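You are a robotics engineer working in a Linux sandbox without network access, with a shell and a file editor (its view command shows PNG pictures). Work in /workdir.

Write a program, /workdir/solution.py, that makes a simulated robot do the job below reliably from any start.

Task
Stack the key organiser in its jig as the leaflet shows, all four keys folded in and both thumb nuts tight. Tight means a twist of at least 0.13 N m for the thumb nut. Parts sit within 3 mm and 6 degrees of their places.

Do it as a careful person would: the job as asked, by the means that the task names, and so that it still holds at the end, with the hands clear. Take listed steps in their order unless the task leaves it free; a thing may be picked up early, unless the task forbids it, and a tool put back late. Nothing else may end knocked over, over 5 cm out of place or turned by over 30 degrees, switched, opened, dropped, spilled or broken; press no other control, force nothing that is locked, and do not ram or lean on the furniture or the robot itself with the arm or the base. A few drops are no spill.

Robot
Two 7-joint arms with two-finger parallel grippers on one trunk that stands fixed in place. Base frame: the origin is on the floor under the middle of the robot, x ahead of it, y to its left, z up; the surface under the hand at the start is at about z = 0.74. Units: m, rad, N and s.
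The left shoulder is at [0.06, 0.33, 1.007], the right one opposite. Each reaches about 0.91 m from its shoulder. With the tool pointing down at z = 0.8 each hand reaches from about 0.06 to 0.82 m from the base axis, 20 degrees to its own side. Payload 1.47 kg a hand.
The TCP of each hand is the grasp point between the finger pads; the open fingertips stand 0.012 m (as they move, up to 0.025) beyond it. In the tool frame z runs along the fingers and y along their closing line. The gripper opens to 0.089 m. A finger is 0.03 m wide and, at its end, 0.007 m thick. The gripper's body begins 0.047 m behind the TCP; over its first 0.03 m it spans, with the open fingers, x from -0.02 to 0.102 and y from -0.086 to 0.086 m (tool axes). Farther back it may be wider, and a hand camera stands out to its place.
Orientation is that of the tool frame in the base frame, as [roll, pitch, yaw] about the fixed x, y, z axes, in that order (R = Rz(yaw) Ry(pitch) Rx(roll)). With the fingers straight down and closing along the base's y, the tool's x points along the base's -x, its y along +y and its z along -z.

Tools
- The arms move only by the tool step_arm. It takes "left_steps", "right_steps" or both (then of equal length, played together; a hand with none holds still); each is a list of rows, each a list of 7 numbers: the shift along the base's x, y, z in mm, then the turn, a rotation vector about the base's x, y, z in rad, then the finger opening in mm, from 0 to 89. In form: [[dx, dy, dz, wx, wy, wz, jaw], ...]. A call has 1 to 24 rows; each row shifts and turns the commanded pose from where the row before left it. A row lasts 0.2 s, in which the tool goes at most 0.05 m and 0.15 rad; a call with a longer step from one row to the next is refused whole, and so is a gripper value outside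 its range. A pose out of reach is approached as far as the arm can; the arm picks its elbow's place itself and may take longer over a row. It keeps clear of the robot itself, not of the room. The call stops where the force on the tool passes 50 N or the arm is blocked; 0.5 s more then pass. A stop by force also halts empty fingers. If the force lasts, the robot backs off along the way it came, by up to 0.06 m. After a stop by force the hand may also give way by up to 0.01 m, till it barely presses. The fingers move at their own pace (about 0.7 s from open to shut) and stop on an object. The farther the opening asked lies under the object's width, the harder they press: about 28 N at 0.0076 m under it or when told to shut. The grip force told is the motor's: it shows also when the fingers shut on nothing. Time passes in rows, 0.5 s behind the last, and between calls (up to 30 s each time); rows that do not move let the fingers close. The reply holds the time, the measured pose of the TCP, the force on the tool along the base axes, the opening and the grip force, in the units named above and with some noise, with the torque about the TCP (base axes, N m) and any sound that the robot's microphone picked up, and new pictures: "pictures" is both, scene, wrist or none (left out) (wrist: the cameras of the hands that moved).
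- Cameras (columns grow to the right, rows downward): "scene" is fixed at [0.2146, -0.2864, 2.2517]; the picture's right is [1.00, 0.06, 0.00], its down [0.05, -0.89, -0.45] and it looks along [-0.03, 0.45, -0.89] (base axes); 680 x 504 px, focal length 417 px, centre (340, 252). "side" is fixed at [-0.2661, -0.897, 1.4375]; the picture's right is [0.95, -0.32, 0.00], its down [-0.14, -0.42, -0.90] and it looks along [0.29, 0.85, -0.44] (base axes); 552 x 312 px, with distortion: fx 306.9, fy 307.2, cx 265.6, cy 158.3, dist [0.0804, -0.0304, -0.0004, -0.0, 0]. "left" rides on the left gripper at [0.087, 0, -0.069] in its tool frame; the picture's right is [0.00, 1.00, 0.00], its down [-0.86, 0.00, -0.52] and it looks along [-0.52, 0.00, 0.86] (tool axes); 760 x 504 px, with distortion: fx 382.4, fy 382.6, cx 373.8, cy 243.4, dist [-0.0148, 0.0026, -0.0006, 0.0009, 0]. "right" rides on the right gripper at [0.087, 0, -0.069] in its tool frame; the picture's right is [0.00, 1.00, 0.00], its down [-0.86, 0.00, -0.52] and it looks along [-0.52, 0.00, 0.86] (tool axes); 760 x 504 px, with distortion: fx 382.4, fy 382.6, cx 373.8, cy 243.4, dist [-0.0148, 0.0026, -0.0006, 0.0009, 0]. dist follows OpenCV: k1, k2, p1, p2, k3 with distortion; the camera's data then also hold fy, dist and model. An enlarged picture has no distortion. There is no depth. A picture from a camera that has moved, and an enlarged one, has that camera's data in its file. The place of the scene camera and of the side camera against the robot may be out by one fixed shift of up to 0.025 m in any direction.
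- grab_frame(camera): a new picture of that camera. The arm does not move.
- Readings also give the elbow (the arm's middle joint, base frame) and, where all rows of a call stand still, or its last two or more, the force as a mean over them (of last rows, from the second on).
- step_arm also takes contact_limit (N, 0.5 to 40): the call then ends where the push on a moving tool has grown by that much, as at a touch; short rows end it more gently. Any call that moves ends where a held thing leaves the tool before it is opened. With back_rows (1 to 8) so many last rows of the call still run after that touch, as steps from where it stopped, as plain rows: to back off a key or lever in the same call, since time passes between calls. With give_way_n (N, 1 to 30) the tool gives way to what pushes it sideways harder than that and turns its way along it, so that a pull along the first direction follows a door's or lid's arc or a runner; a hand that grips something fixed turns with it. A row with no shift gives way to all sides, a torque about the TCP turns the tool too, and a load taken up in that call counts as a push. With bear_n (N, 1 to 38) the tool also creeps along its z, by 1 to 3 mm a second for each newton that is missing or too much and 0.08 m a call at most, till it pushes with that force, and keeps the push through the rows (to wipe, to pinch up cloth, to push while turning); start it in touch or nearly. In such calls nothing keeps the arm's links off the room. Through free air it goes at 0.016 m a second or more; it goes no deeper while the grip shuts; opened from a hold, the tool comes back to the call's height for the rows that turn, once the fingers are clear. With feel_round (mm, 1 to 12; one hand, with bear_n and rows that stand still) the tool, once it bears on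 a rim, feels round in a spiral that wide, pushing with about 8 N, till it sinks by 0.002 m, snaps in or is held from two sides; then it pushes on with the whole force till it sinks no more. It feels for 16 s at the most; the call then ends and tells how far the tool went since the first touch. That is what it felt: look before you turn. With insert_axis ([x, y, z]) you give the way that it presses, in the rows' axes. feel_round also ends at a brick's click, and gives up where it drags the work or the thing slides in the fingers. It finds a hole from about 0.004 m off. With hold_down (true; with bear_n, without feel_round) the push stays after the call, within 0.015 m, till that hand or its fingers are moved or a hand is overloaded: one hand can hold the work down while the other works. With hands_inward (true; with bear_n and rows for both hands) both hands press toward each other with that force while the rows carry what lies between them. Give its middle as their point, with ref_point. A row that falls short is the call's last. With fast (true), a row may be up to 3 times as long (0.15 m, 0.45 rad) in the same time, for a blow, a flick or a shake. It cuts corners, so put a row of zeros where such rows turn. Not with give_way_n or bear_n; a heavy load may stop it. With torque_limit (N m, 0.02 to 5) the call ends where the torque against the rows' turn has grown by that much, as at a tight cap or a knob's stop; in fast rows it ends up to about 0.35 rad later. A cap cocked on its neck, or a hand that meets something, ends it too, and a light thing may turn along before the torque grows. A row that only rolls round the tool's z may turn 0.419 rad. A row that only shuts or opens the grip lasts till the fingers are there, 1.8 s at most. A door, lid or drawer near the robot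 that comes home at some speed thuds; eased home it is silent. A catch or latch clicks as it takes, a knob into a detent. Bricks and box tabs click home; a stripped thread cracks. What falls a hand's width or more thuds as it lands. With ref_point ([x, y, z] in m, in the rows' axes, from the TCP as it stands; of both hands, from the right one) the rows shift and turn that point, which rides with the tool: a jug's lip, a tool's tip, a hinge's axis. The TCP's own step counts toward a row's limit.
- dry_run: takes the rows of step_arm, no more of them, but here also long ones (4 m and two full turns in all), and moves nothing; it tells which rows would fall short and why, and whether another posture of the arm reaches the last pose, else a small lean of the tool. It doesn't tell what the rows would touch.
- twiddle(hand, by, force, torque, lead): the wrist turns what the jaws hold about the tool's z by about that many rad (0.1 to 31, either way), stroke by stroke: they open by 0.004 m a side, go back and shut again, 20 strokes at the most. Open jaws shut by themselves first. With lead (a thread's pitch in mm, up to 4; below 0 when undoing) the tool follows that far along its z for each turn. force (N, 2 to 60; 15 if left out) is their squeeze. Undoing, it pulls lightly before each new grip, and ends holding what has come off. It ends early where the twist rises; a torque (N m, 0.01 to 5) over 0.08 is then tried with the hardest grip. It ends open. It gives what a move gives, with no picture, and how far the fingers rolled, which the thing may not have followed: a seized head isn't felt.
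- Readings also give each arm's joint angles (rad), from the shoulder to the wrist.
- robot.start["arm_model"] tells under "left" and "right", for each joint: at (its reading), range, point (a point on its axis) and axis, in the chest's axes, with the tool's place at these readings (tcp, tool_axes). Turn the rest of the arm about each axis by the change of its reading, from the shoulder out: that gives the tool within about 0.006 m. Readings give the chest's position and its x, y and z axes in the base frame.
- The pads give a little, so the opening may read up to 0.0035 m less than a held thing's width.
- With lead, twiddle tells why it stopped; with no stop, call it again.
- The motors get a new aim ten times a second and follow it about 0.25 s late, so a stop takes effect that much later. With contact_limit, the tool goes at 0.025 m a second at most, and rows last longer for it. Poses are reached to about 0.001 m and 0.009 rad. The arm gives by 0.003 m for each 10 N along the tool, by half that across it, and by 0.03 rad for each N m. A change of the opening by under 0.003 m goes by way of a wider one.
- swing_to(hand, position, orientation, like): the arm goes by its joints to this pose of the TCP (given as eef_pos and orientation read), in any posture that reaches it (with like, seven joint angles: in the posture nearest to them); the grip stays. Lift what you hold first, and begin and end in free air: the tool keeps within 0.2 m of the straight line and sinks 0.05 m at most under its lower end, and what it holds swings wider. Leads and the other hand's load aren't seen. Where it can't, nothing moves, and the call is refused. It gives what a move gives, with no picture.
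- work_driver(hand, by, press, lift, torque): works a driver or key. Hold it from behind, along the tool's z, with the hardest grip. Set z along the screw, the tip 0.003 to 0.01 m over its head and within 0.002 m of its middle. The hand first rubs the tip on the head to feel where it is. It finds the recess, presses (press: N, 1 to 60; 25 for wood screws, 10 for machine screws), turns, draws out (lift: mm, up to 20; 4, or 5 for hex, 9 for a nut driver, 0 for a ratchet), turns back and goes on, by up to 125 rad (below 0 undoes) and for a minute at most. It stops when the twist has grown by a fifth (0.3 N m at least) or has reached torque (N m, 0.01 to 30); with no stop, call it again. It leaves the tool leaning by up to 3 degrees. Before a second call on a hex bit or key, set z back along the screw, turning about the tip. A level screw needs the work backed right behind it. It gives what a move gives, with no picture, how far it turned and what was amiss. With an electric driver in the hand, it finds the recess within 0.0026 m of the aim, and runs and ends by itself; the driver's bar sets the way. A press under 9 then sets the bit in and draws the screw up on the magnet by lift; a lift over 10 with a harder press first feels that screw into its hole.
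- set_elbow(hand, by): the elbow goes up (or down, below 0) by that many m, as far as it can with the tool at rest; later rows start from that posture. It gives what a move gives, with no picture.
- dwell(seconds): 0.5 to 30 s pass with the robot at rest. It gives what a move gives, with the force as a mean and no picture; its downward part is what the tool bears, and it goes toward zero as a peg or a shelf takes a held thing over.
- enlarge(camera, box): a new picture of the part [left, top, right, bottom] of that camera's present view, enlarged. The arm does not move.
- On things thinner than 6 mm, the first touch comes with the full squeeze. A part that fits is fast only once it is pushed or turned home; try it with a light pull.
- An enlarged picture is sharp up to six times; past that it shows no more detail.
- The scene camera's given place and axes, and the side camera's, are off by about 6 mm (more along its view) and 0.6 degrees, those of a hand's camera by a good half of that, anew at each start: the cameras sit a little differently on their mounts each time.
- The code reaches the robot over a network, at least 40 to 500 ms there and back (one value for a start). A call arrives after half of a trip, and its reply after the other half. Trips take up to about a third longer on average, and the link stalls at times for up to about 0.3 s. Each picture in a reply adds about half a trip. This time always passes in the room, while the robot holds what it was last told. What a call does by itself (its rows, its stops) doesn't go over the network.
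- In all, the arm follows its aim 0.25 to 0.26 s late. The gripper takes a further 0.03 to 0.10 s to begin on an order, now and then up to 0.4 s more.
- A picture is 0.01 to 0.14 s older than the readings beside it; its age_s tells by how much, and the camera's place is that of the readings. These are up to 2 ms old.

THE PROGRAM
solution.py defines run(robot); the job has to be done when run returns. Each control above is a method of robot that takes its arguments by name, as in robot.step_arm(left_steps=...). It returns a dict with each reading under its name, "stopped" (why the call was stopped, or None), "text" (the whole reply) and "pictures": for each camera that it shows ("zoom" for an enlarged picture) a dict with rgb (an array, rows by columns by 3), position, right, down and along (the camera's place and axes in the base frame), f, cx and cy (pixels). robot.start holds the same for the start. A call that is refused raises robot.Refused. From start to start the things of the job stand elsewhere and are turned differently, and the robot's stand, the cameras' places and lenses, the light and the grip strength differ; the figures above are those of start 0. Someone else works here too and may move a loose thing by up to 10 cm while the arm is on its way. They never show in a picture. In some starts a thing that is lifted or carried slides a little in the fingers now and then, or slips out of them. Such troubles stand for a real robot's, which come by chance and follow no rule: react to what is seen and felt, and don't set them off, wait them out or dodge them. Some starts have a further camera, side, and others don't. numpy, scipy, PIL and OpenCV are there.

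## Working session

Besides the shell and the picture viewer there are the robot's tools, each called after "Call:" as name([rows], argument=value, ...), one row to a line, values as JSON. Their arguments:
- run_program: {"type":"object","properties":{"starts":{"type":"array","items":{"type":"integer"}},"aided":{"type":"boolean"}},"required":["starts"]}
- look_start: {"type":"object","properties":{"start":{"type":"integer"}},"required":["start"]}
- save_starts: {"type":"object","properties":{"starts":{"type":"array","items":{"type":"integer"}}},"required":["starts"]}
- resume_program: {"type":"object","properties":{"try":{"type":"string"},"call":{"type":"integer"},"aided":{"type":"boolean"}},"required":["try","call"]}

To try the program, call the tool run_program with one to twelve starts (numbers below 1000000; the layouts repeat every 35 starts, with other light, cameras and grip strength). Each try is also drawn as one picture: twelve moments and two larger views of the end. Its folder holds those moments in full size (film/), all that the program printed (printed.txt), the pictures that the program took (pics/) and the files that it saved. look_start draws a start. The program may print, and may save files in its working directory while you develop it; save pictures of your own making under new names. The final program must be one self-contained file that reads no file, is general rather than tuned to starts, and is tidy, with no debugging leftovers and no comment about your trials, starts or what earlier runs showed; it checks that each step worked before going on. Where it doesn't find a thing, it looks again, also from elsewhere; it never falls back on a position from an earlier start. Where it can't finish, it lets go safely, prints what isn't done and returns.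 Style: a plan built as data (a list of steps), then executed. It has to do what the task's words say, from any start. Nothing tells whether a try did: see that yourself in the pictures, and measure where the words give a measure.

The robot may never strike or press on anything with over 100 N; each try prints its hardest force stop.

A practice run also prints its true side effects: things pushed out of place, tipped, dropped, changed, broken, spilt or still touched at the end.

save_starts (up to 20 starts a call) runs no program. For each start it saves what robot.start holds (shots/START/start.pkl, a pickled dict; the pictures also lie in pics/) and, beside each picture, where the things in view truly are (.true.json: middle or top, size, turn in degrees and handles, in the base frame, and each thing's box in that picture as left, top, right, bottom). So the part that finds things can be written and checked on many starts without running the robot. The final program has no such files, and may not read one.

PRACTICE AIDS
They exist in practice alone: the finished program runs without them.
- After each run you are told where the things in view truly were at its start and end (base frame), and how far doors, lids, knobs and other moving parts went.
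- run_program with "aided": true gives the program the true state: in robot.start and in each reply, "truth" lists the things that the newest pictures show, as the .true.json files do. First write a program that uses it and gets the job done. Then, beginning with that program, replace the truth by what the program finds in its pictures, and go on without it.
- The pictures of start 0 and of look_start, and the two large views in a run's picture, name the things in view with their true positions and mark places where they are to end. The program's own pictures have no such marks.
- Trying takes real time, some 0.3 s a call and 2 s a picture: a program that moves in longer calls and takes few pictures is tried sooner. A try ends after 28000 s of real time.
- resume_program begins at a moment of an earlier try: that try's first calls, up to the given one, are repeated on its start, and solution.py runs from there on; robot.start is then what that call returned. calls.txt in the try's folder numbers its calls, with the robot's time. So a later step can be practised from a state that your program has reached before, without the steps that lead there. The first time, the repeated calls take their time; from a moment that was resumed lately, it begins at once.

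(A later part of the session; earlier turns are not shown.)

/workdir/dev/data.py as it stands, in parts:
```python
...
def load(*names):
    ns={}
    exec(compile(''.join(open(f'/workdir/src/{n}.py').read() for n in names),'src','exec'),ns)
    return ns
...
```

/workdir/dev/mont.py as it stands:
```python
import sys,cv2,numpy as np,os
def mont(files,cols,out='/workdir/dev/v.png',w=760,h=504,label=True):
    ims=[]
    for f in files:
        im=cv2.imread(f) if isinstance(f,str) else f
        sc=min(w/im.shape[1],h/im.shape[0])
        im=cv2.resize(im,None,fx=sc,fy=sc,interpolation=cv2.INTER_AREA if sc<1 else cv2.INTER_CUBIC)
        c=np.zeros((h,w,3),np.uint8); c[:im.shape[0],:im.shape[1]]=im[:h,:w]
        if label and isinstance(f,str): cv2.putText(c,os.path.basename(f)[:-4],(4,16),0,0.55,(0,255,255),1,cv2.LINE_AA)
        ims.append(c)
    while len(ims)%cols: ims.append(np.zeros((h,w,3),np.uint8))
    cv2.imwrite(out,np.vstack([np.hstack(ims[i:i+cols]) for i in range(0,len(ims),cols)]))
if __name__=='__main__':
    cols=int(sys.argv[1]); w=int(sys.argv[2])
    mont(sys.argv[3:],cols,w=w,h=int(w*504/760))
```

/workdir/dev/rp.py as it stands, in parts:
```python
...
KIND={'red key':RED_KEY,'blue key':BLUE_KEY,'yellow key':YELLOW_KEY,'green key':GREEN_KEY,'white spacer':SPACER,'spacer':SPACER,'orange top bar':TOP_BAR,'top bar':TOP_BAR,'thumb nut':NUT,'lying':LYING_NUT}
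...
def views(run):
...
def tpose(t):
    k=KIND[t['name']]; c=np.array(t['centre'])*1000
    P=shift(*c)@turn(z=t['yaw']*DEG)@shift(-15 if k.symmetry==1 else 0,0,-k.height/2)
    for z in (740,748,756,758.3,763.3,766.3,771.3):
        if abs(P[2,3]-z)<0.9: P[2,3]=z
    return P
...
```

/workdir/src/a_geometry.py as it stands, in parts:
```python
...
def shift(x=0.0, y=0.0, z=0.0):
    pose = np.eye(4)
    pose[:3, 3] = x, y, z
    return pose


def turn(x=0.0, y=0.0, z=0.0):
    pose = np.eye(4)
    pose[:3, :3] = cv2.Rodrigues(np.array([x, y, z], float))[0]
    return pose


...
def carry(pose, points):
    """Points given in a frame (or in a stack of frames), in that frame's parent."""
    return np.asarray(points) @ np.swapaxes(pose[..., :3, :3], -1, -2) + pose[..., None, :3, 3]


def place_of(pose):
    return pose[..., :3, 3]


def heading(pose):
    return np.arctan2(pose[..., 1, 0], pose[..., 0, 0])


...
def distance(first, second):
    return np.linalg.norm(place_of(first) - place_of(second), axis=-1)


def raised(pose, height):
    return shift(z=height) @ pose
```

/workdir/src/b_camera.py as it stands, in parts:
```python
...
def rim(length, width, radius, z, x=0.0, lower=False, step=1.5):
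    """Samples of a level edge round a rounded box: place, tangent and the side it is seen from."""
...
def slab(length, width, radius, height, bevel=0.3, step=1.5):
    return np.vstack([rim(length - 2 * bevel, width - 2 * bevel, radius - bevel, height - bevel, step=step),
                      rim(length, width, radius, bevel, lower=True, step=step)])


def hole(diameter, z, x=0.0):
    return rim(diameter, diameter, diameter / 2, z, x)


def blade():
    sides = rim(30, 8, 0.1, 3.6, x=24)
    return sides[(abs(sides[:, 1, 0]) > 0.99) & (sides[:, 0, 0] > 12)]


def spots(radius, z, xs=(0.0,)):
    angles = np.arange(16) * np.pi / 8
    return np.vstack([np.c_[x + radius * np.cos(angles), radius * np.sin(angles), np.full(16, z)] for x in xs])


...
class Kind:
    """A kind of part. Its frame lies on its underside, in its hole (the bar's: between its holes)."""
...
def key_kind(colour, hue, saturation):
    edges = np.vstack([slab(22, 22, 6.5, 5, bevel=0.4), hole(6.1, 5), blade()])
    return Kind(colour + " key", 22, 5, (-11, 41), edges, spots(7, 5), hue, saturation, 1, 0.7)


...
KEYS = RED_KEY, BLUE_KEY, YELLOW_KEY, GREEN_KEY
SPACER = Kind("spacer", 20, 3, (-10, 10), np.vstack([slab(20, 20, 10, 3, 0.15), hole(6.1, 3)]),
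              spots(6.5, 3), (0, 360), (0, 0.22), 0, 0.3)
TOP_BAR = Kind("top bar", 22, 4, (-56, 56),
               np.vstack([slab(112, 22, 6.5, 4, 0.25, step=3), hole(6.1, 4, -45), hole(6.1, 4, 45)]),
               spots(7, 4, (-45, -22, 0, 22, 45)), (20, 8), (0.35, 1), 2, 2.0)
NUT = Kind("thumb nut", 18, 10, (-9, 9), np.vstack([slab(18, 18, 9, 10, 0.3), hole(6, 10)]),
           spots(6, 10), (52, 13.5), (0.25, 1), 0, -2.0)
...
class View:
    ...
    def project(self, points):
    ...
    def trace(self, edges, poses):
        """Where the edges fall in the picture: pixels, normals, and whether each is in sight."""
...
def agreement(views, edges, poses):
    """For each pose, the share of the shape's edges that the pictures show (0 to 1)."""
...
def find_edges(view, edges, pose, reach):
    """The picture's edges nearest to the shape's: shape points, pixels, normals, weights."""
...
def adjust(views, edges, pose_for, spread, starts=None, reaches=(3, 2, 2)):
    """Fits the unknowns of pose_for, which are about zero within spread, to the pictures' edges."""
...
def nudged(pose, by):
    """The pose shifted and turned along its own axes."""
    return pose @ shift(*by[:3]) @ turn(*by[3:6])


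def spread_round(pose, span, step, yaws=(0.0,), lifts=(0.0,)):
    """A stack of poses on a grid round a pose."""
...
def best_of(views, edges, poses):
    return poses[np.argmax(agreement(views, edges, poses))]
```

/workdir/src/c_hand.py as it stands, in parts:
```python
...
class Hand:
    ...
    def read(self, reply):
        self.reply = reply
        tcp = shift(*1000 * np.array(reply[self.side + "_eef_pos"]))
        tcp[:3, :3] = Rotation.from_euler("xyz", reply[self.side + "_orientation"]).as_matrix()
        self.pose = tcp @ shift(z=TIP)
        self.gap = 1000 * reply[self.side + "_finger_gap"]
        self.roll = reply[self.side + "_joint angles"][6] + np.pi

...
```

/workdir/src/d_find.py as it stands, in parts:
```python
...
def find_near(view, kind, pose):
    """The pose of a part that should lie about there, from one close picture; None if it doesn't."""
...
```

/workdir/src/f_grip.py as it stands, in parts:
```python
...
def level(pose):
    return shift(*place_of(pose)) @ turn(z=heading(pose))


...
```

View /workdir/runs/017_start70/film.png

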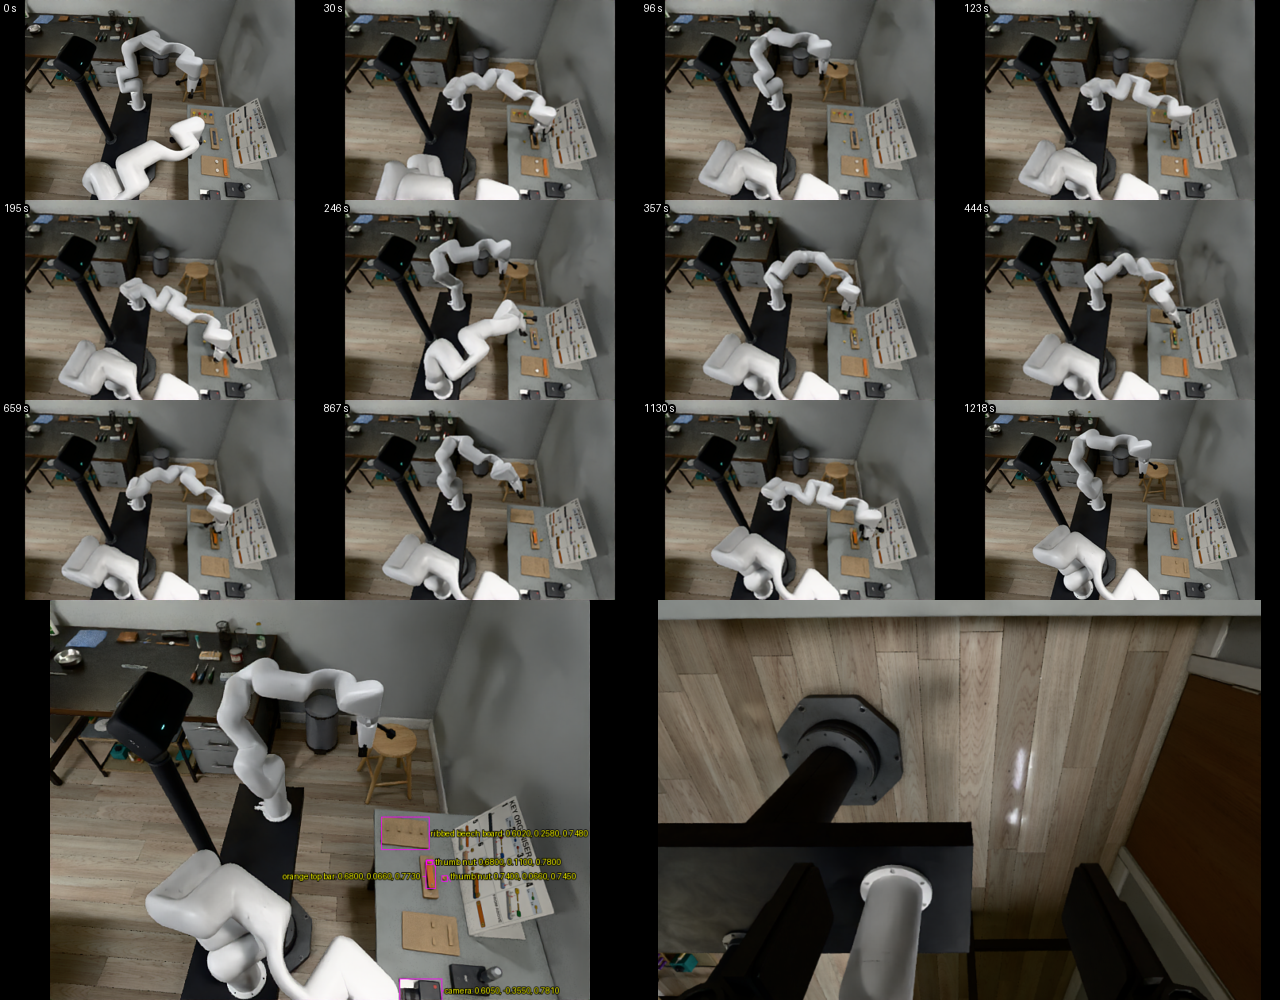

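```bash
cd /workdir/dev; python3 t_show.py 017_start70:10,11,12,18,19,20,27,28,32,49,50,52,53,54,55,57; cat /workdir/runs/017_start78/printed.txt /workdir/runs/017_start47/printed.txt | cut -c1-200
```

```text
017_start70 10 pick red key exp [-0.  0.  0.] fit [ 0.2 -0.1  0. ] true [-0.5 -0.1  0. ] tilt 0 yaw -93.0 gap 31.0 agree 0.57 0.58 s0
017_start70 11 see_held red key exp [-0.3  0.  -0.2] fit [-0.2  0.  -0.1] true [-0.7 -0.3 -0.1] tilt 1 yaw -91.0 gap 21.9 agree 0.61 0.61 s0
017_start70 12 on_post red key exp [0. 0. 0.] fit [ 0.5 -0.7  0. ] true [ 0.1 -1.   0. ] tilt 0 yaw -90.0 gap 31.2 agree 0.51 0.62 s2
017_start70 18 pick spacer exp [0. 0. 0.] fit [-0.5 -0.2  0. ] true [ 0.  -0.5  0. ] tilt 0 yaw -93.0 gap 29.3 agree 0.81 0.84 s0
017_start70 19 see_held spacer exp [3.6 0.  0.8] fit [3.4 0.1 0.9] true [ 3.1 -0.2  0.9] tilt 0 yaw -74.0 gap 19.6 agree 0.73 0.71 s0
017_start70 20 on_post spacer exp [ 0. -0.  0.] fit [0.1 0.1 0.1] true [-0.1  0.   0. ] tilt 0 yaw -74.0 gap 28.6 agree 0.77 0.79 s1
017_start70 27 see_held spacer exp [-0.3  0.   0.7] fit [-0.4  0.4  1. ] true [-0.3  0.   1.1] tilt 0 yaw -83.0 gap 19.8 agree 0.55 0.62 s0
017_start70 28 on_post spacer exp [-0. -0.  0.] fit [ 0.4 -0.4 -0. ] true [ 0.9 -0.1  0. ] tilt 0 yaw -81.0 gap 28.1 agree 0.65 0.70 s1
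017_start70 32 on_post yellow key exp [0. 0. 0.] fit [ 0.2 -0.6 -0. ] true [ 2.1 -1.   0. ] tilt 0 yaw -90.0 gap 31.3 agree 0.50 0.57 s1
017_start70 49 see_held top bar exp [ 0.  -0.  -2.8] fit [-0.3  0.2 -2.7] true [-0.7 -0.1 -3.4] tilt 0 yaw -90.0 gap 22.0 agree 0.64 0.67 s1
017_start70 50 on_post top bar exp [0. 0. 0.] fit [-0.3 -0.2  0.1] true [-0.1  0.   0. ] tilt 0 yaw -90.0 gap 30.8 agree 0.63 0.66 s1
017_start70 52 pick thumb nut exp [0. 0. 0.] fit [0.2 0.2 0. ] true [0.3 0.3 0. ] tilt 0 yaw -11.0 gap 26.4 agree 0.74 0.73 s0
017_start70 53 see_held thumb nut exp [0.6 0.  7.6] fit [0.2 0.2 7.4] true [ 0.5 -0.1  7.2] tilt 1 yaw 2.0 gap 16.7 agree 0.57 0.63 s0
017_start70 54 on_post thumb nut exp [-0.  0.  0.] fit [ 0.3 -1.5  0.2] true [-0.1  0.   2.7] tilt 0 yaw 35.0 gap 34.9 agree 0.44 0.67 s1
017_start70 55 on_post thumb nut exp [0. 0. 0.] fit [0.1 0.1 0. ] true [ 0.1 -0.  -0.3] tilt 0 yaw -29.0 gap 34.4 agree 0.52 0.58 s1
017_start70 57 pick thumb nut exp [0. 0. 0.] fit [-0.2  1.1 -3.9] true [ 0.2  1.  -3.9] tilt 0 yaw -5.0 gap 26.8 agree 0.79 0.79 s0
  60 find_parts [730.   14.9 740. ] h90 s0 | spa[ 672 -158  756] spa[ 677 -217  756] thu[797 -87 740] thu[ 576 -152  748] top[ 730 -183  756] yel[591 173 756] blu[727 192 756] gre[682 186 756] red[636
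  98 pick l red key c1.0 direct slant4 held[-0.2  0.  -0.3] gap22.0 roll112
  103 see_held [-0.1 -0.1 -0.3] h-0 s4
  111 feel 23.3
  111 insert True [1.2 0.5 0.9] F[-0.5, -0.3, 1.4]
  115 on_post [ 0.2 -0.1  0. ] h0 s1
  132 pick l blue key c8.5 direct slant21 held[-7.6  0.   2.1] gap21.8 roll289
  143 see_held [-7.6 -0.3  1.8] h-180 s21
  148 insert True [0.1 0.2 1.9] F[-0.5, 0.4, -0.1]
  152 on_post [-1.   0.5  0. ] h-1 s0
  166 pick l spacer c2.9 direct slant16 held[-0.1  0.   0.5] gap19.9 roll178
  171 see_held [-0.  -0.3  0.7] h-129 s15
  176 insert True [-0.3  0.1  0.9] F[-0.2, -0.2, 0.6]
  180 on_post [0.3 0.2 0.1] h-0 s1
  202 pick r spacer c0.6 direct slant9 held[0.  0.  1.3] gap19.9 roll180
  207 see_held [-0.  -0.   1.5] h-80 s9
  217 feel 6.2
While trying to put a spacer on the right post: the spacer is not in the fingers.
  246 find_parts [730.   14.9 740. ] h90 s0 | thu[ 575 -152  748] spa[730 -30 765] thu[797 -87 740] top[ 730 -183  756] yel[591 173 756] gre[682 185 756]
  277 pick r spacer c2.9 direct slant4 held[4.2 0.  1.8] gap19.5 roll184
  279 see_held [ 3.9 -0.   1.7] h-70 s4
  284 insert True [-0.1 -0.4 -0.3] F[-0.7, 0.3, 0.5]
  287 on_post [ 0.1 -0.5 -0.1] h-0 s0
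  306 pick l yellow key c1.0 direct slant6 held[-0.1  0.  -0.4] gap21.8 roll115
  312 see_held [ 0.3 -0.2 -0.4] h-0 s6
  319 feel 8.2
  319 insert True [ 0.7 -0.1 -0.1] F[-1.0, -1.3, 0.3]
  323 on_post [ 0.4 -0.3  0.1] h-0 s1
  341 pick l green key c5.3 direct slant21 held[ 8.1 -0.   0.9] gap22.0 roll291
  352 see_held [ 8.2 -0.2  1. ] h-179 s21
  356 insert True [-0.  -0.9 -0.1] F[-0.7, 1.1, 2.1]
  361 on_post [-0.  -0.4  0. ] h-1 s0
  383 pick r top bar c3.7 direct slant18 held[ 4.4  0.  -1.5] gap22.4 roll97
  388 see_held [3.3 0.1 1.2] h0 s18
  393 insert True [ 0.1  0.8 -0.2] F[0.2, 0.6, 1.2]
  396 on_post [ 0.3  0.9 -0. ] h0 s1
  402 set_jaw 24.2
  412 set_jaw 24.1
  422 set_jaw 24.0
  430 set_jaw 23.9
  440 set_jaw 24.0
  449 set_jaw 23.8
  457 set_jaw 24.3
  466 set_jaw 24.1
Not done: fold the right keys fully in; fold the left keys fully in; start a nut on the left post; tighten the left nut; start a nut on the right post; tighten the right nut.
  68 find_parts [730.2 115.  740. ] h90 s0 | thu[583 -72 740] spa[730 -60 756] thu[608  33 740] spa[ 730 -120  756] yel[616 292 756] top[786 -90 756] blu[754 286 756] gre[708 288 756] red[663 290 756]
  109 pick l red key c0.4 direct slant0 held[-1.1  0.  -0.9] gap22.1 roll271
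  115 see_held [-1.1 -0.2 -0.7] h-180 s0
  126 feel 13.4
  126 insert True [ 0.  -1.3  0.9] F[1.1, 0.1, 0.9]
  130 on_post [ 0.4 -0.9  0.1] h-1 s1
  145 pick l blue key c1.0 direct slant4 held[ 0.1 -0.   0.4] gap21.9 roll271
  155 see_held [ 0.4 -0.1  0.5] h-179 s4
  161 insert True [-0.6  0.2  0.9] F[-0.2, 0.1, 1.4]
  166 on_post [0.1 0.4 0.1] h0 s2
  182 pick l spacer c2.4 direct slant12 held[ 7.  -0.   0.8] gap18.7 roll180
  188 see_held [6.9 0.3 4.9] h-119 s12
  196 feel 18.3
  196 insert True [ 0.3 -1.  -2.9] F[0.0, 0.0, 1.7]
  200 on_post [-0.8 -0.6 -0. ] h-0 s1
  228 pick r spacer c3.2 direct slant15 held[8.  0.  1.7] gap18.3 roll187
  233 see_held [ 7.6  5.4 -0.2] h-82 s17
  257 feel 0.7
  265 feel 10.8
While trying to put a spacer on the right post: the spacer is not in the fingers.
  297 find_parts [730.2 115.  740. ] h90 s0 | spa[735  82 763] thu[583 -72 740] thu[608  33 740] yel[616 292 756] gre[708 288 756] top[789 -90 748]
While trying to put a spacer on the right post: the spacer is not in the fingers.
  362 find_parts [730.2 115.  740. ] h90 s0 | thu[608  33 740] spa[735  82 763] thu[583 -72 740] top[786 -89 756] gre[708 287 756] yel[617 292 756]
While trying to put a spacer on the right post: the spacer is not in the fingers.
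  430 find_parts [730.2 115.  740. ] h90 s0 | thu[583 -72 740] spa[735  82 762] yel[616 292 756] thu[609  37 744] top[786 -89 756] gre[708 288 756]
While trying to put a spacer on the right post: the spacer is not in the fingers.
  497 find_parts [730.2 115.  740. ] h90 s0 | thu[583 -72 740] thu[608  33 740] top[786 -89 756] yel[616 292 756] gre[708 287 756] spa[ 667 -252  743]
While trying to put a spacer on the right post: no spacer is seen where a hand can take it.
  539 find_parts [730.2 115.  740. ] h90 s0 | thu[609  33 740] thu[583 -72 740] top[786 -89 756] yel[617 292 756] gre[708 287 756] spa[ 637 -254  761]
While trying to put a spacer on the right post: no spacer is seen where a hand can take it.
  588 find_parts [730.2 115.  740. ] h90 s0 | thu[583 -72 740] thu[608  33 740] yel[616 292 756] top[786 -89 756] gre[708 288 756] spa[ 635 -257  748]
While trying to put a spacer on the right post: no spacer is seen where a hand can take it.
  635 find_parts [730.2 115.  740. ] h90 s0 | thu[583 -72 740] thu[608  33 740] top[785 -89 756] yel[616 292 756] gre[708 288 756] spa[744  83 762]
While trying to put a spacer on the right post: the spacer is not in the fingers.
Not done: put a spacer on the right post; put the yellow key on the left post; put the green key on the right post; put the top bar on both posts; fold the right keys fully in; fold the left keys full
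```

View /workdir/dev/v.png

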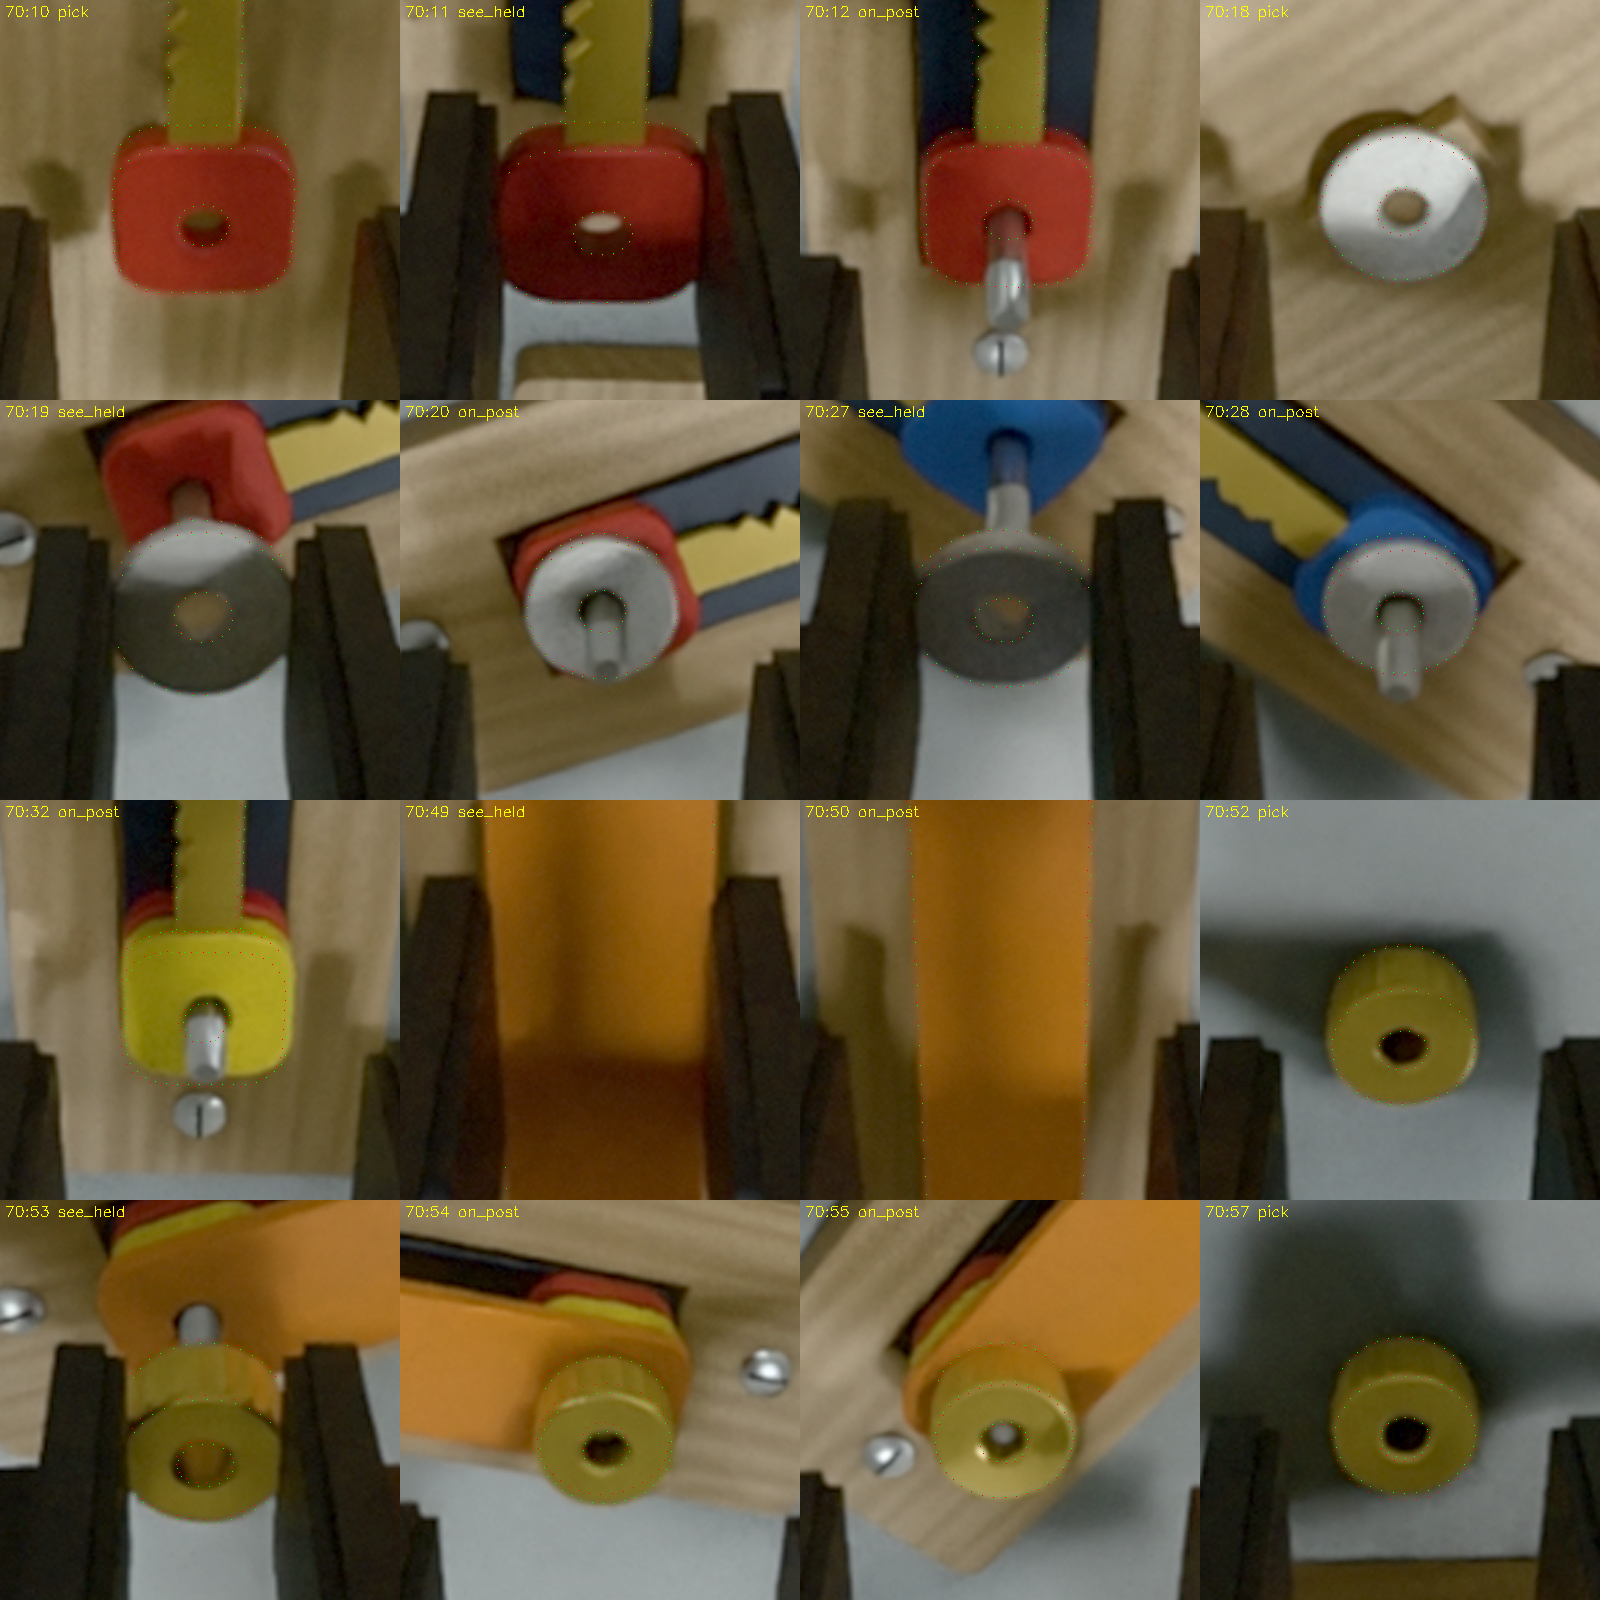

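```bash
cd /workdir/dev; cat > t_model.py <<'E'
from rp import *
import rp
np.set_printoptions(precision=2)
D={}
for run in sys.argv[1:]:
    V,J=views(run)
    for v in V:
        if v.tag!='pick' or v.l['kind']=='lying': continue
        k=KIND[v.l['kind']]; E=v.l['expect']; T=[t for t in v.l['truth'] if KIND.get(t['name']) is k]
        if not T: continue
        t=min(T,key=lambda t:distance(tpose(t),E)); P=tpose(t)
        if P[2,3]>757 or distance(P,E)>4 or t['tilt']>2: continue
        r=find_near(v,k,P)
        if r is None or abs(r[2,3]-P[2,3])>.5: continue
        D.setdefault(k.name[-3:],[]).append((v,k,P,r))
def model(name,p):
    if name=='key':
        tl,tw,tr,tz,bl,bw,bz,hd,hz,hx=p
        return np.vstack([rim(tl,tw,tr,tz,step=78/52),rim(bl,bw,tr,bz,lower=True,step=78/52),hole(hd,hz,hx)])
    td,tz,bd,bz,hd,hz=p
    return np.vstack([rim(td,td,td/2,tz),rim(bd,bd,bd/2,bz,lower=True),hole(hd,hz)])
# residuals by edge group and by side relative to the camera
for name,items in D.items():
    if name=='bar': continue
    R={}
    for v,k,P,r in items:
        if v.pose[2,3]-P[2,3]>40: continue
        e=k.edges; X=level(v.pose)[:3,0]
        px,n,seen=v.trace(e,r); pts,fp,fn,w=find_edges(v,e,r,3); ee=e[seen]; px=px[seen]
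        out=np.c_[ee[:,1,1],-ee[:,1,0],0*ee[:,1,0]]
        dpx=v.project(carry(r,pts+out))-px
        mm=np.sum((fp-px)*fn,1)/np.sum(dpx*fn,1)
        cam=(out@r[:3,:3].T)@X
        rad=np.hypot(pts[:,0],pts[:,1])
        grp=np.where(rad<4,'hole',np.where(pts[:,0]>11.5,'blade',np.where(pts[:,2]<1,'low','top')))
        side=np.where(cam>.8,'near',np.where(cam<-.8,'far',np.where(abs(cam)<.3,'side','corner')))
        for g,s,m,ww in zip(grp,side,mm,w):
            if ww>.2: R.setdefault((str(g),str(s)),[]).append((m,ww))
    print(name,len(items))
    for kk in sorted(R): a=np.array(R[kk]); print('  ',kk,len(a),'med %.2f sd %.2f w %.2f'%(np.median(a[:,0]),a[:,0].std(),a[:,1].mean()))
    A=[];b=[]
    for v,k,P,r in items:
        X=level(v.pose)[:3,0]; err=place_of(r)-place_of(P); A.append([1,X@P[:3,0]]); b.append(err@X)
    A=np.array(A); b=np.array(b)
    if name=='key': print('  toward cam, toward blade',np.linalg.lstsq(A,b,rcond=None)[0],'n each',(A[:,1]>0).sum(),(A[:,1]<0).sum(), 'means',b[A[:,1]>0].mean(),b[A[:,1]<0].mean())
    else: print('  toward cam',b.mean(),b.std())
E
python3 t_model.py 017_start47 017_start70 017_start75 017_start78
```

```text
key 24
   ('blade', 'side') 396 med -0.12 sd 0.38 w 0.83
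   ('hole', 'corner') 96 med -0.30 sd 0.51 w 0.91
   ('hole', 'far') 30 med 0.15 sd 0.47 w 0.89
   ('hole', 'near') 36 med -0.63 sd 0.85 w 0.92
   ('hole', 'side') 24 med -0.33 sd 0.28 w 0.92
   ('low', 'corner') 47 med -0.02 sd 0.33 w 0.91
   ('low', 'near') 97 med -0.07 sd 0.26 w 0.90
   ('top', 'corner') 117 med 0.29 sd 0.31 w 0.92
   ('top', 'far') 137 med 0.06 sd 0.11 w 0.94
   ('top', 'near') 126 med 0.62 sd 0.39 w 0.88
   ('top', 'side') 195 med 0.18 sd 0.15 w 0.94
  toward cam, toward blade [0.62 0.16] n each 17 7 means 0.7728287742543665 0.4603169792723187
cer 16
   ('hole', 'corner') 46 med -0.18 sd 0.21 w 0.98
   ('hole', 'far') 26 med -0.48 sd 0.25 w 0.98
   ('hole', 'near') 26 med -0.05 sd 0.14 w 0.98
   ('hole', 'side') 30 med -0.18 sd 0.12 w 0.98
   ('low', 'corner') 41 med -0.44 sd 0.33 w 0.98
   ('low', 'near') 69 med -0.57 sd 0.30 w 0.98
   ('top', 'corner') 128 med 0.07 sd 0.25 w 0.97
   ('top', 'far') 65 med 0.02 sd 0.11 w 0.93
   ('top', 'near') 70 med 0.47 sd 0.43 w 0.98
   ('top', 'side') 64 med 0.03 sd 0.11 w 0.97
  toward cam 0.25154008506705805 0.2961907313204137
nut 20
   ('hole', 'corner') 72 med -0.42 sd 0.43 w 0.99
   ('hole', 'far') 38 med -0.86 sd 0.24 w 0.99
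   ('hole', 'near') 38 med 0.20 sd 0.10 w 0.99
   ('hole', 'side') 44 med -0.35 sd 0.23 w 0.98
   ('low', 'corner') 77 med -0.15 sd 0.19 w 0.96
   ('low', 'near') 90 med -0.21 sd 0.38 w 0.96
   ('top', 'corner') 170 med 0.36 sd 0.38 w 0.94
   ('top', 'far') 85 med 0.17 sd 0.21 w 0.94
   ('top', 'near') 85 med 0.43 sd 0.38 w 0.89
   ('top', 'side') 84 med 0.40 sd 0.24 w 0.97
  toward cam 0.3297829836846623 0.27923229394427307
```

```bash
cd /workdir/dev; cat > t_onpost.py <<'E'
import pickle,sys,numpy as np,glob
for f in sorted(glob.glob('/workdir/runs/*/log.pkl')):
    try: L=pickle.load(open(f,'rb'))
    except Exception as e: continue
    if not isinstance(L,list) or not L or not isinstance(L[0],dict): continue
    bb=None; seen={}
    for l in L:
        for t in l.get('truth') or []:
            if t['name']=='bottom bar': bb=np.array(t['centre'][:2])*1000
    if bb is None: continue
    for i,l in enumerate(L):
        for t in l.get('truth') or []:
            c=np.array(t['centre'])*1000
            if ('key' in t['name'] or 'spacer' in t['name'] or 'top bar' in t['name']) and 759.5<c[2]<776 and abs(c[0]-bb[0])<8 and abs(c[1]-bb[1])<55:
                s=(round(c[0]-bb[0]),round(c[1]-bb[1]),round(c[2]),int(t['yaw']) if 'spa' not in t['name'] else 0,t['tilt'])
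                if s not in seen.setdefault(t['name'][:3],[]): seen[t['name'][:3]].append(s)
    if seen:
        print(f.split('/')[-2])
        for k in seen: print('   ',k,seen[k])
E
python3 t_onpost.py
```

```text
009_start0
    red [(0, 28, 761, -90, 1), (0, 28, 761, -90, 0), (0, 29, 761, -90, 0), (1, 30, 761, -90, 0), (0, 29, 762, -90, 3), (0, 29, 761, -89, 0), (-1, 29, 761, -90, 2), (-1, 29, 761, -90, 1)]
    blu [(0, -30, 773, 91, 14), (0, -30, 773, 90, 14), (0, -29, 773, 90, 14), (0, -30, 761, 90, 0), (-1, -30, 762, 90, 3), (0, -30, 761, 91, 1)]
    whi [(1, 46, 767, 0, 1), (0, 46, 765, 0, 0), (-1, 45, 765, 0, 0), (-1, 45, 765, 0, 2), (-1, 45, 765, 0, 1), (-1, 45, 765, 0, 6), (-1, 45, 765, 0, 3)]
    yel [(1, 29, 769, -90, 1), (1, 29, 769, -90, 0), (0, 28, 769, -90, 0), (-1, 29, 769, -89, 2), (0, 29, 768, -89, 3), (0, 29, 769, -89, 2), (0, 29, 769, -89, 11), (0, 29, 770, -88, 11)]
    gre [(-1, -30, 773, 90, 13), (0, -30, 766, 84, 3), (1, -29, 766, 84, 0), (1, -29, 766, 84, 1)]
011_start0
    red [(-1, 29, 761, -93, 0)]
012_start0
    red [(0, 29, 761, -90, 0)]
    blu [(0, -30, 769, 90, 3)]
013_start0
    red [(1, 28, 761, -88, 0)]
014_start0
    red [(0, 29, 761, -90, 0), (0, 29, 762, -90, 1)]
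    blu [(1, -30, 761, 90, 0), (0, -30, 761, 90, 0), (0, -29, 761, 90, 0), (1, -29, 761, 90, 0), (0, -30, 761, 89, 0), (0, -29, 762, 88, 1)]
    whi [(-1, -46, 765, 0, 0), (-1, 44, 765, 0, 0), (-1, 45, 765, 0, 0), (-1, -45, 765, 0, 0), (0, 45, 765, 0, 0), (0, -45, 765, 0, 0), (0, -46, 765, 0, 0), (0, 45, 765, 0, 1), (1, -45, 765, 0, 1)]
    yel [(0, 30, 769, -90, 0), (0, 30, 769, -89, 0), (0, 29, 769, -90, 0), (0, 29, 769, -88, 1)]
    gre [(1, -29, 769, 90, 0), (0, -30, 769, 89, 0), (1, -29, 769, 88, 1)]
    ora [(-1, -1, 773, -90, 0), (0, 0, 773, -90, 1)]
015_start0
    red [(0, 29, 761, -91, 0), (0, 28, 761, -90, 0)]
    blu [(0, -29, 761, 88, 0), (0, -30, 761, 88, 0), (0, -30, 761, 89, 0)]
    yel [(1, 30, 769, -89, 0), (1, 29, 769, -89, 0), (0, 29, 769, -89, 0), (0, 29, 769, -88, 0)]
    gre [(0, -29, 769, 87, 0), (0, -30, 769, 87, 0), (1, -30, 769, 87, 0)]
    whi [(1, 45, 765, 0, 0), (0, -44, 765, 0, 0), (0, 45, 765, 0, 0), (0, -45, 765, 0, 0), (0, 44, 765, 0, 0), (0, -46, 765, 0, 0), (1, -46, 765, 0, 0)]
    ora [(0, 0, 773, -90, 0), (0, 0, 773, -91, 0), (-1, -1, 773, -90, 0), (0, -1, 773, -90, 0)]
017_start47
    red [(-1, 30, 761, -91, 0), (-1, 29, 761, -91, 0), (1, 29, 761, -90, 0), (3, 30, 761, -79, 0), (4, 30, 761, -77, 0)]
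    blu [(0, -30, 761, 90, 0), (0, -29, 761, 88, 0), (2, -29, 761, 86, 0)]
    whi [(1, 44, 765, 0, 0), (-1, 45, 765, 0, 0), (5, -33, 765, 0, 7), (0, 45, 765, 0, 0)]
017_start70
    red [(-1, 30, 761, -90, 0), (0, 30, 761, -89, 0), (0, 29, 761, -90, 0), (0, 30, 761, -90, 0), (0, 28, 761, -90, 0), (-1, 29, 761, -90, 0)]
    blu [(1, -29, 761, 89, 0), (1, -29, 761, 88, 0), (0, -29, 761, 88, 0), (0, -30, 761, 88, 0), (-1, -29, 761, 89, 0), (1, -30, 761, 89, 0)]
    whi [(0, 45, 765, 0, 0), (0, 46, 765, 0, 0), (0, -44, 765, 0, 0), (-1, 44, 765, 0, 0), (-1, -45, 765, 0, 0), (-1, 45, 765, 0, 0), (1, -45, 765, 0, 0), (0, 44, 765, 0, 0), (0, -46, 765, 0, 0)]
    yel [(-1, 28, 769, -90, 0), (-1, 30, 769, -92, 0), (1, 30, 769, -91, 0), (0, 29, 769, -91, 0), (0, 29, 769, -90, 0), (0, 30, 769, -90, 0)]
    gre [(-1, -29, 769, 89, 0), (2, -29, 769, 86, 0), (0, -30, 769, 90, 0), (0, -29, 769, 90, 0), (1, -29, 769, 86, 0)]
    ora [(0, 0, 773, -90, 0), (0, 1, 773, -90, 0)]
017_start75
    red [(0, 30, 761, -90, 0), (-1, 29, 761, -90, 0), (0, 29, 761, -90, 0), (1, 29, 761, -90, 0)]
    blu [(0, -28, 761, 90, 0), (0, -29, 761, 90, 0), (1, -28, 761, 90, 0)]
    whi [(-1, 45, 765, 0, 0), (1, -44, 765, 0, 180), (0, 45, 765, 0, 0), (0, -44, 765, 0, 180), (1, 45, 765, 0, 0)]
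    yel [(-1, 30, 769, -90, 0), (0, 30, 769, -90, 0), (1, 30, 769, -90, 0)]
    gre [(0, -28, 769, 90, 0), (0, -29, 769, 90, 0)]
    ora [(0, 1, 773, -90, 0)]
017_start78
    red [(0, 30, 761, -90, 0), (0, 29, 761, -90, 0), (0, 29, 761, -91, 0), (1, 29, 761, -91, 0)]
    blu [(-1, -29, 761, 90, 0), (5, -30, 761, 75, 0), (4, -30, 761, 75, 0), (3, -30, 761, 75, 0)]
    whi [(-1, 45, 765, 0, 0), (0, 46, 765, 0, 0), (1, -45, 765, 0, 0), (0, -44, 765, 0, 0), (1, 45, 765, 0, 0), (0, -45, 765, 0, 0), (0, 45, 765, 0, 0), (-1, -45, 765, 0, 0)]
    yel [(0, 30, 769, -90, 0), (1, 29, 769, -90, 0), (-1, 30, 769, -90, 0)]
    gre [(0, -30, 769, 91, 0), (-1, -29, 769, 91, 0)]
    ora [(-1, 0, 773, -90, 0)]
```

```bash
cd /workdir/dev; sed -i 's/shift(-15 if k.symmetry==1/shift(-15.7 if k.symmetry==1/' rp.py; cat > t_model.py <<'E'
from rp import *
np.set_printoptions(precision=2)
D={}
for run in sys.argv[1:]:
    V,J=views(run)
    for v in V:
        if v.tag!='pick' or v.l['kind']=='lying': continue
        k=KIND[v.l['kind']]; E=v.l['expect']; T=[t for t in v.l['truth'] if KIND.get(t['name']) is k]
        if not T: continue
        t=min(T,key=lambda t:distance(tpose(t),E)); P=tpose(t)
        if P[2,3]>757 or distance(P,E)>4 or t['tilt']>2: continue
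        r=find_near(v,k,P)
        if r is None or abs(r[2,3]-P[2,3])>.5: continue
        D.setdefault(k.name[-3:],[]).append((v,k,P,r))
def rimn(l,w,r,z,x=0,lower=False,n=48):
    per=2*(l+w)-8*r+2*np.pi*r; e=rim(l,w,r,z,x,lower,step=per/(n+.7)); assert len(e)==n,(len(e),n); return e
def model(name,p):
    if name=='key':
        tl,tw,tr,tz,bl,bz,hd,hz,cx,bw=p; b=blade().copy(); b[:,0,1]*=bw/8
        return np.vstack([rimn(tl,tw,tr,tz,cx),rimn(bl,22,6.5,bz,cx,True),rimn(hd,hd,hd/2,hz,n=16),b])
    if name=='bar':
        tl,tw,tr,tz,bz,hd,hz=p
        return np.vstack([rimn(tl,tw,tr,tz,n=84),rimn(112,22,6.5,bz,0,True,84),rimn(hd,hd,hd/2,hz,45,n=16),rimn(hd,hd,hd/2,hz,-45,n=16)])
    td,tz,bz,hd,hz=p; bd=20 if name=='cer' else 18
    return np.vstack([rimn(td,td,td/2,tz,n=40),rimn(bd,bd,bd/2,bz,0,True,40),rimn(hd,hd,hd/2,hz,n=16)])
P0={'key':[21.5,21.5,6.2,4.2,22,.3,5.6,4.6,.6,7.8],'cer':[19.8,2.7,.6,5.7,2.7],'nut':[18,9.5,.3,5.3,9.3],'bar':[111.5,21.5,6.2,3.7,.3,5.7,3.7]}
for name,items in D.items():
    p=np.array(P0[name],float); n=len(p); q=np.zeros((len(items),3))
    base=[r@shift(-.8 if name=='key' else 0) for v,k,P,r in items]
    for it in range(3):
        e=model(name,p); F=[]
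        for (v,k,P,r),B,qq in zip(items,base,q):
            pose=B@shift(*qq[:2])@turn(z=qq[2]/50); px,nn,seen=v.trace(e,pose); F.append((seen,)+find_edges(v,e,pose,3 if it==0 else 2)[1:])
        def f(u):
            e=model(name,u[:n]); out=[(u[:n]-P0[name])*.5]
            for (v,k,P,r),B,qq,(seen,fp,fn,w) in zip(items,base,u[n:].reshape(-1,3),F):
                pose=B@shift(*qq[:2])@turn(z=qq[2]/50); g=w*np.sum((v.project(carry(pose,e[seen,0]))-fp)*fn,1)
                out+=[g/(1+(g/.7)**2)**.25,np.r_[qq[2]*.05]]
            X=np.array([(place_of(B@shift(*qq[:2]))-place_of(P))@level(v.pose)[:3,0] for (v,k,P,r),B,qq in zip(items,base,u[n:].reshape(-1,3))])
            return np.concatenate(out+[[X.mean()*60]])
        u=least_squares(f,np.r_[p,q.ravel()],max_nfev=12).x; p=u[:n]; q=u[n:].reshape(-1,3)
    err=np.array([np.r_[((place_of(B@shift(*qq[:2]))-place_of(P))@level(v.pose)[:3,:3])[:2],(place_of(B@shift(*qq[:2]))-place_of(P))@P[:3,0]] for (v,k,P,r),B,qq in zip(items,base,q)])
    print(name,len(items),p,'err cam x,y, part x',err.mean(0),err.std(0),'rms',np.sqrt(np.mean(f(u)**2)))
E
time python3 t_model.py 017_start47 017_start70 017_start75 017_start78
```

```text
key 24 [22.05 21.87  5.99  3.12 21.19 -1.53  5.68  3.39  0.92  7.63] err cam x,y, part x [ 0.   -0.04 -0.1 ] [0.34 0.24 0.32] rms 0.4178501143075984
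cer 16 [20.5   1.85  0.93  5.74  2.21] err cam x,y, part x [ 0.    0.12 -0.09] [0.34 0.39 0.36] rms 0.3318020598721161
bar 6 [111.46  21.91   6.29   3.52   0.19   5.97   3.38] err cam x,y, part x [-0.    0.11  0.  ] [0.3  0.24 0.3 ] rms 0.30956123215013187
nut 20 [18.36  9.03 -0.14  5.56  8.71] err cam x,y, part x [ 0.    0.12 -0.03] [0.27 0.3  0.28] rms 0.44393497661465453
real	0m36.020s
user	0m43.009s
sys	0m2.024s
```

```bash
cd /workdir; python3 - <<'E'
import re
s=open('src/a_geometry.py').read(); t=open('src/b_camera.py').read()
t=t.replace('''    edges = np.vstack([slab(22, 22, 6.5, 5, bevel=0.4), hole(6.1, 5), blade()])
    return Kind(colour + " key", 22, 5, (-11, 41), edges, spots(7, 5), hue, saturation, 1, 0.7)''','''    edges = np.vstack([rim(21.9, 21.8, 6, 3.4, x=0.85), rim(22, 22, 6.5, -0.7, x=0.85, lower=True), hole(5.7, 3.6), blade()])
    return Kind(colour + " key", 22, 5, (-10, 42), edges, spots(7, 5), hue, saturation, 1, 0.7)''')
t=t.replace('sides = rim(30, 8, 0.1, 3.6, x=24)','sides = rim(30, 7.7, 0.1, 3.2, x=24.5)').replace('(sides[:, 0, 0] > 12)','(sides[:, 0, 0] > 13)')
t=t.replace('np.vstack([slab(20, 20, 10, 3, 0.15), hole(6.1, 3)])','np.vstack([rim(20, 20, 10, 2.4), rim(20, 20, 10, 0.4, lower=True), hole(5.7, 2.3)])')
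t=t.replace('np.vstack([slab(112, 22, 6.5, 4, 0.25, step=3), hole(6.1, 4, -45), hole(6.1, 4, 45)])','np.vstack([rim(111.6, 21.9, 6.3, 3.5, step=3), rim(112, 22, 6.5, 0.2, lower=True, step=3),\n                          hole(5.9, 3.4, -45), hole(5.9, 3.4, 45)])')
t=t.replace('np.vstack([slab(18, 18, 9, 10, 0.3), hole(6, 10)])','np.vstack([rim(18.3, 18.3, 9.15, 9.05), rim(18, 18, 9, 0, lower=True), hole(5.55, 8.8)])')
open('src/b_camera.py','w').write(t)
E
cd dev; cat > t_err.py <<'E'
from rp import *
np.set_printoptions(precision=2)
R={}
for run in sys.argv[1:]:
    V,J=views(run)
    for i,v in enumerate(V):
        if v.tag=='look_from' or v.l['kind'] in('lying',None): continue
        k=KIND[v.l['kind']]; E=v.l['expect']; T=[t for t in v.l['truth'] or [] if KIND.get(t['name']) is k]
        if not T: continue
        t=min(T,key=lambda t:distance(tpose(t),E)); P=tpose(t)
        if distance(P,E)>4 or t['tilt']>3: continue
        if v.tag=='see_held': P=raised(P,0); Z=shift(*place_of(P)[:2],E[2,3])@turn(z=heading(P))
        else: Z=P
        if v.tag=='on_post' and k is NUT: continue
        r=best_of([v],k.edges,spread_round(Z,1.5,.5)); r=adjust([v],k.edges,lambda by:nudged(r,by),[3,3,0,0,0,.1*bool(k.symmetry)])
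        f=adjust([v],k.edges,lambda by:nudged(r,by),[3,3,5,0,0,.1*bool(k.symmetry)])
        X=level(v.pose)[:3,:3]; e=place_of(r)-place_of(P)
        tag=v.tag if v.tag!='pick' else 'far' if v.pose[2,3]-P[2,3]>40 else 'near'
        R.setdefault((k.name[-3:],tag),[]).append(np.r_[(e@X)[:2],e@P[:3,0],f[2,3]-Z[2,3],agreement([v],k.edges,r)])
for k in sorted(R): print(k,len(R[k]),'camx camy partx freez agree',np.mean(R[k],0),np.std(R[k],0))
E
python3 t_err.py 017_start47 017_start70 017_start75 017_start78
```

```text
('bar', 'far') 3 camx camy partx freez agree [-0.16  0.1   0.16 -0.17  0.76] [0.23 0.22 0.24 0.17 0.02]
('bar', 'near') 3 camx camy partx freez agree [ 0.09  0.13 -0.09 -0.13  0.74] [0.29 0.25 0.29 0.31 0.02]
('bar', 'on_post') 3 camx camy partx freez agree [ 0.31 -0.16 -0.31 -0.31  0.66] [0.23 0.07 0.23 0.21 0.02]
('bar', 'see_held') 3 camx camy partx freez agree [ 0.15 -0.09 -0.15 -1.2   0.62] [0.25 0.17 0.25 1.34 0.08]
('cer', 'far') 9 camx camy partx freez agree [ 0.01  0.12 -0.09 -0.7   0.82] [0.32 0.35 0.32 0.57 0.04]
('cer', 'near') 9 camx camy partx freez agree [ 0.05  0.09 -0.04 -0.56  0.83] [0.29 0.39 0.36 0.43 0.04]
('cer', 'on_post') 6 camx camy partx freez agree [ 0.02  0.05 -0.03  0.4   0.75] [0.37 0.39 0.35 0.42 0.03]
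('cer', 'see_held') 7 camx camy partx freez agree [ 0.36  0.09  0.09 -0.3   0.71] [0.67 0.38 0.24 0.45 0.05]
('key', 'far') 17 camx camy partx freez agree [ 0.07 -0.07  0.05 -0.11  0.66] [0.37 0.23 0.36 1.11 0.07]
('key', 'near') 15 camx camy partx freez agree [0.03 0.06 0.   0.25 0.67] [0.38 0.33 0.42 0.7  0.06]
('key', 'on_post') 16 camx camy partx freez agree [-0.28  0.07 -0.13  1.8   0.69] [0.44 0.29 0.51 0.82 0.05]
('key', 'see_held') 15 camx camy partx freez agree [0.26 0.21 0.05 0.02 0.64] [0.66 0.27 0.71 0.93 0.07]
('nut', 'far') 16 camx camy partx freez agree [ 0.05  0.12 -0.03 -0.38  0.78] [0.32 0.31 0.26 0.33 0.04]
('nut', 'near') 12 camx camy partx freez agree [-0.    0.16 -0.03 -0.4   0.8 ] [0.23 0.31 0.25 0.82 0.03]
('nut', 'see_held') 1 camx camy partx freez agree [-0.63 -0.3  -0.7  -0.49  0.59] [0. 0. 0. 0. 0.]
```

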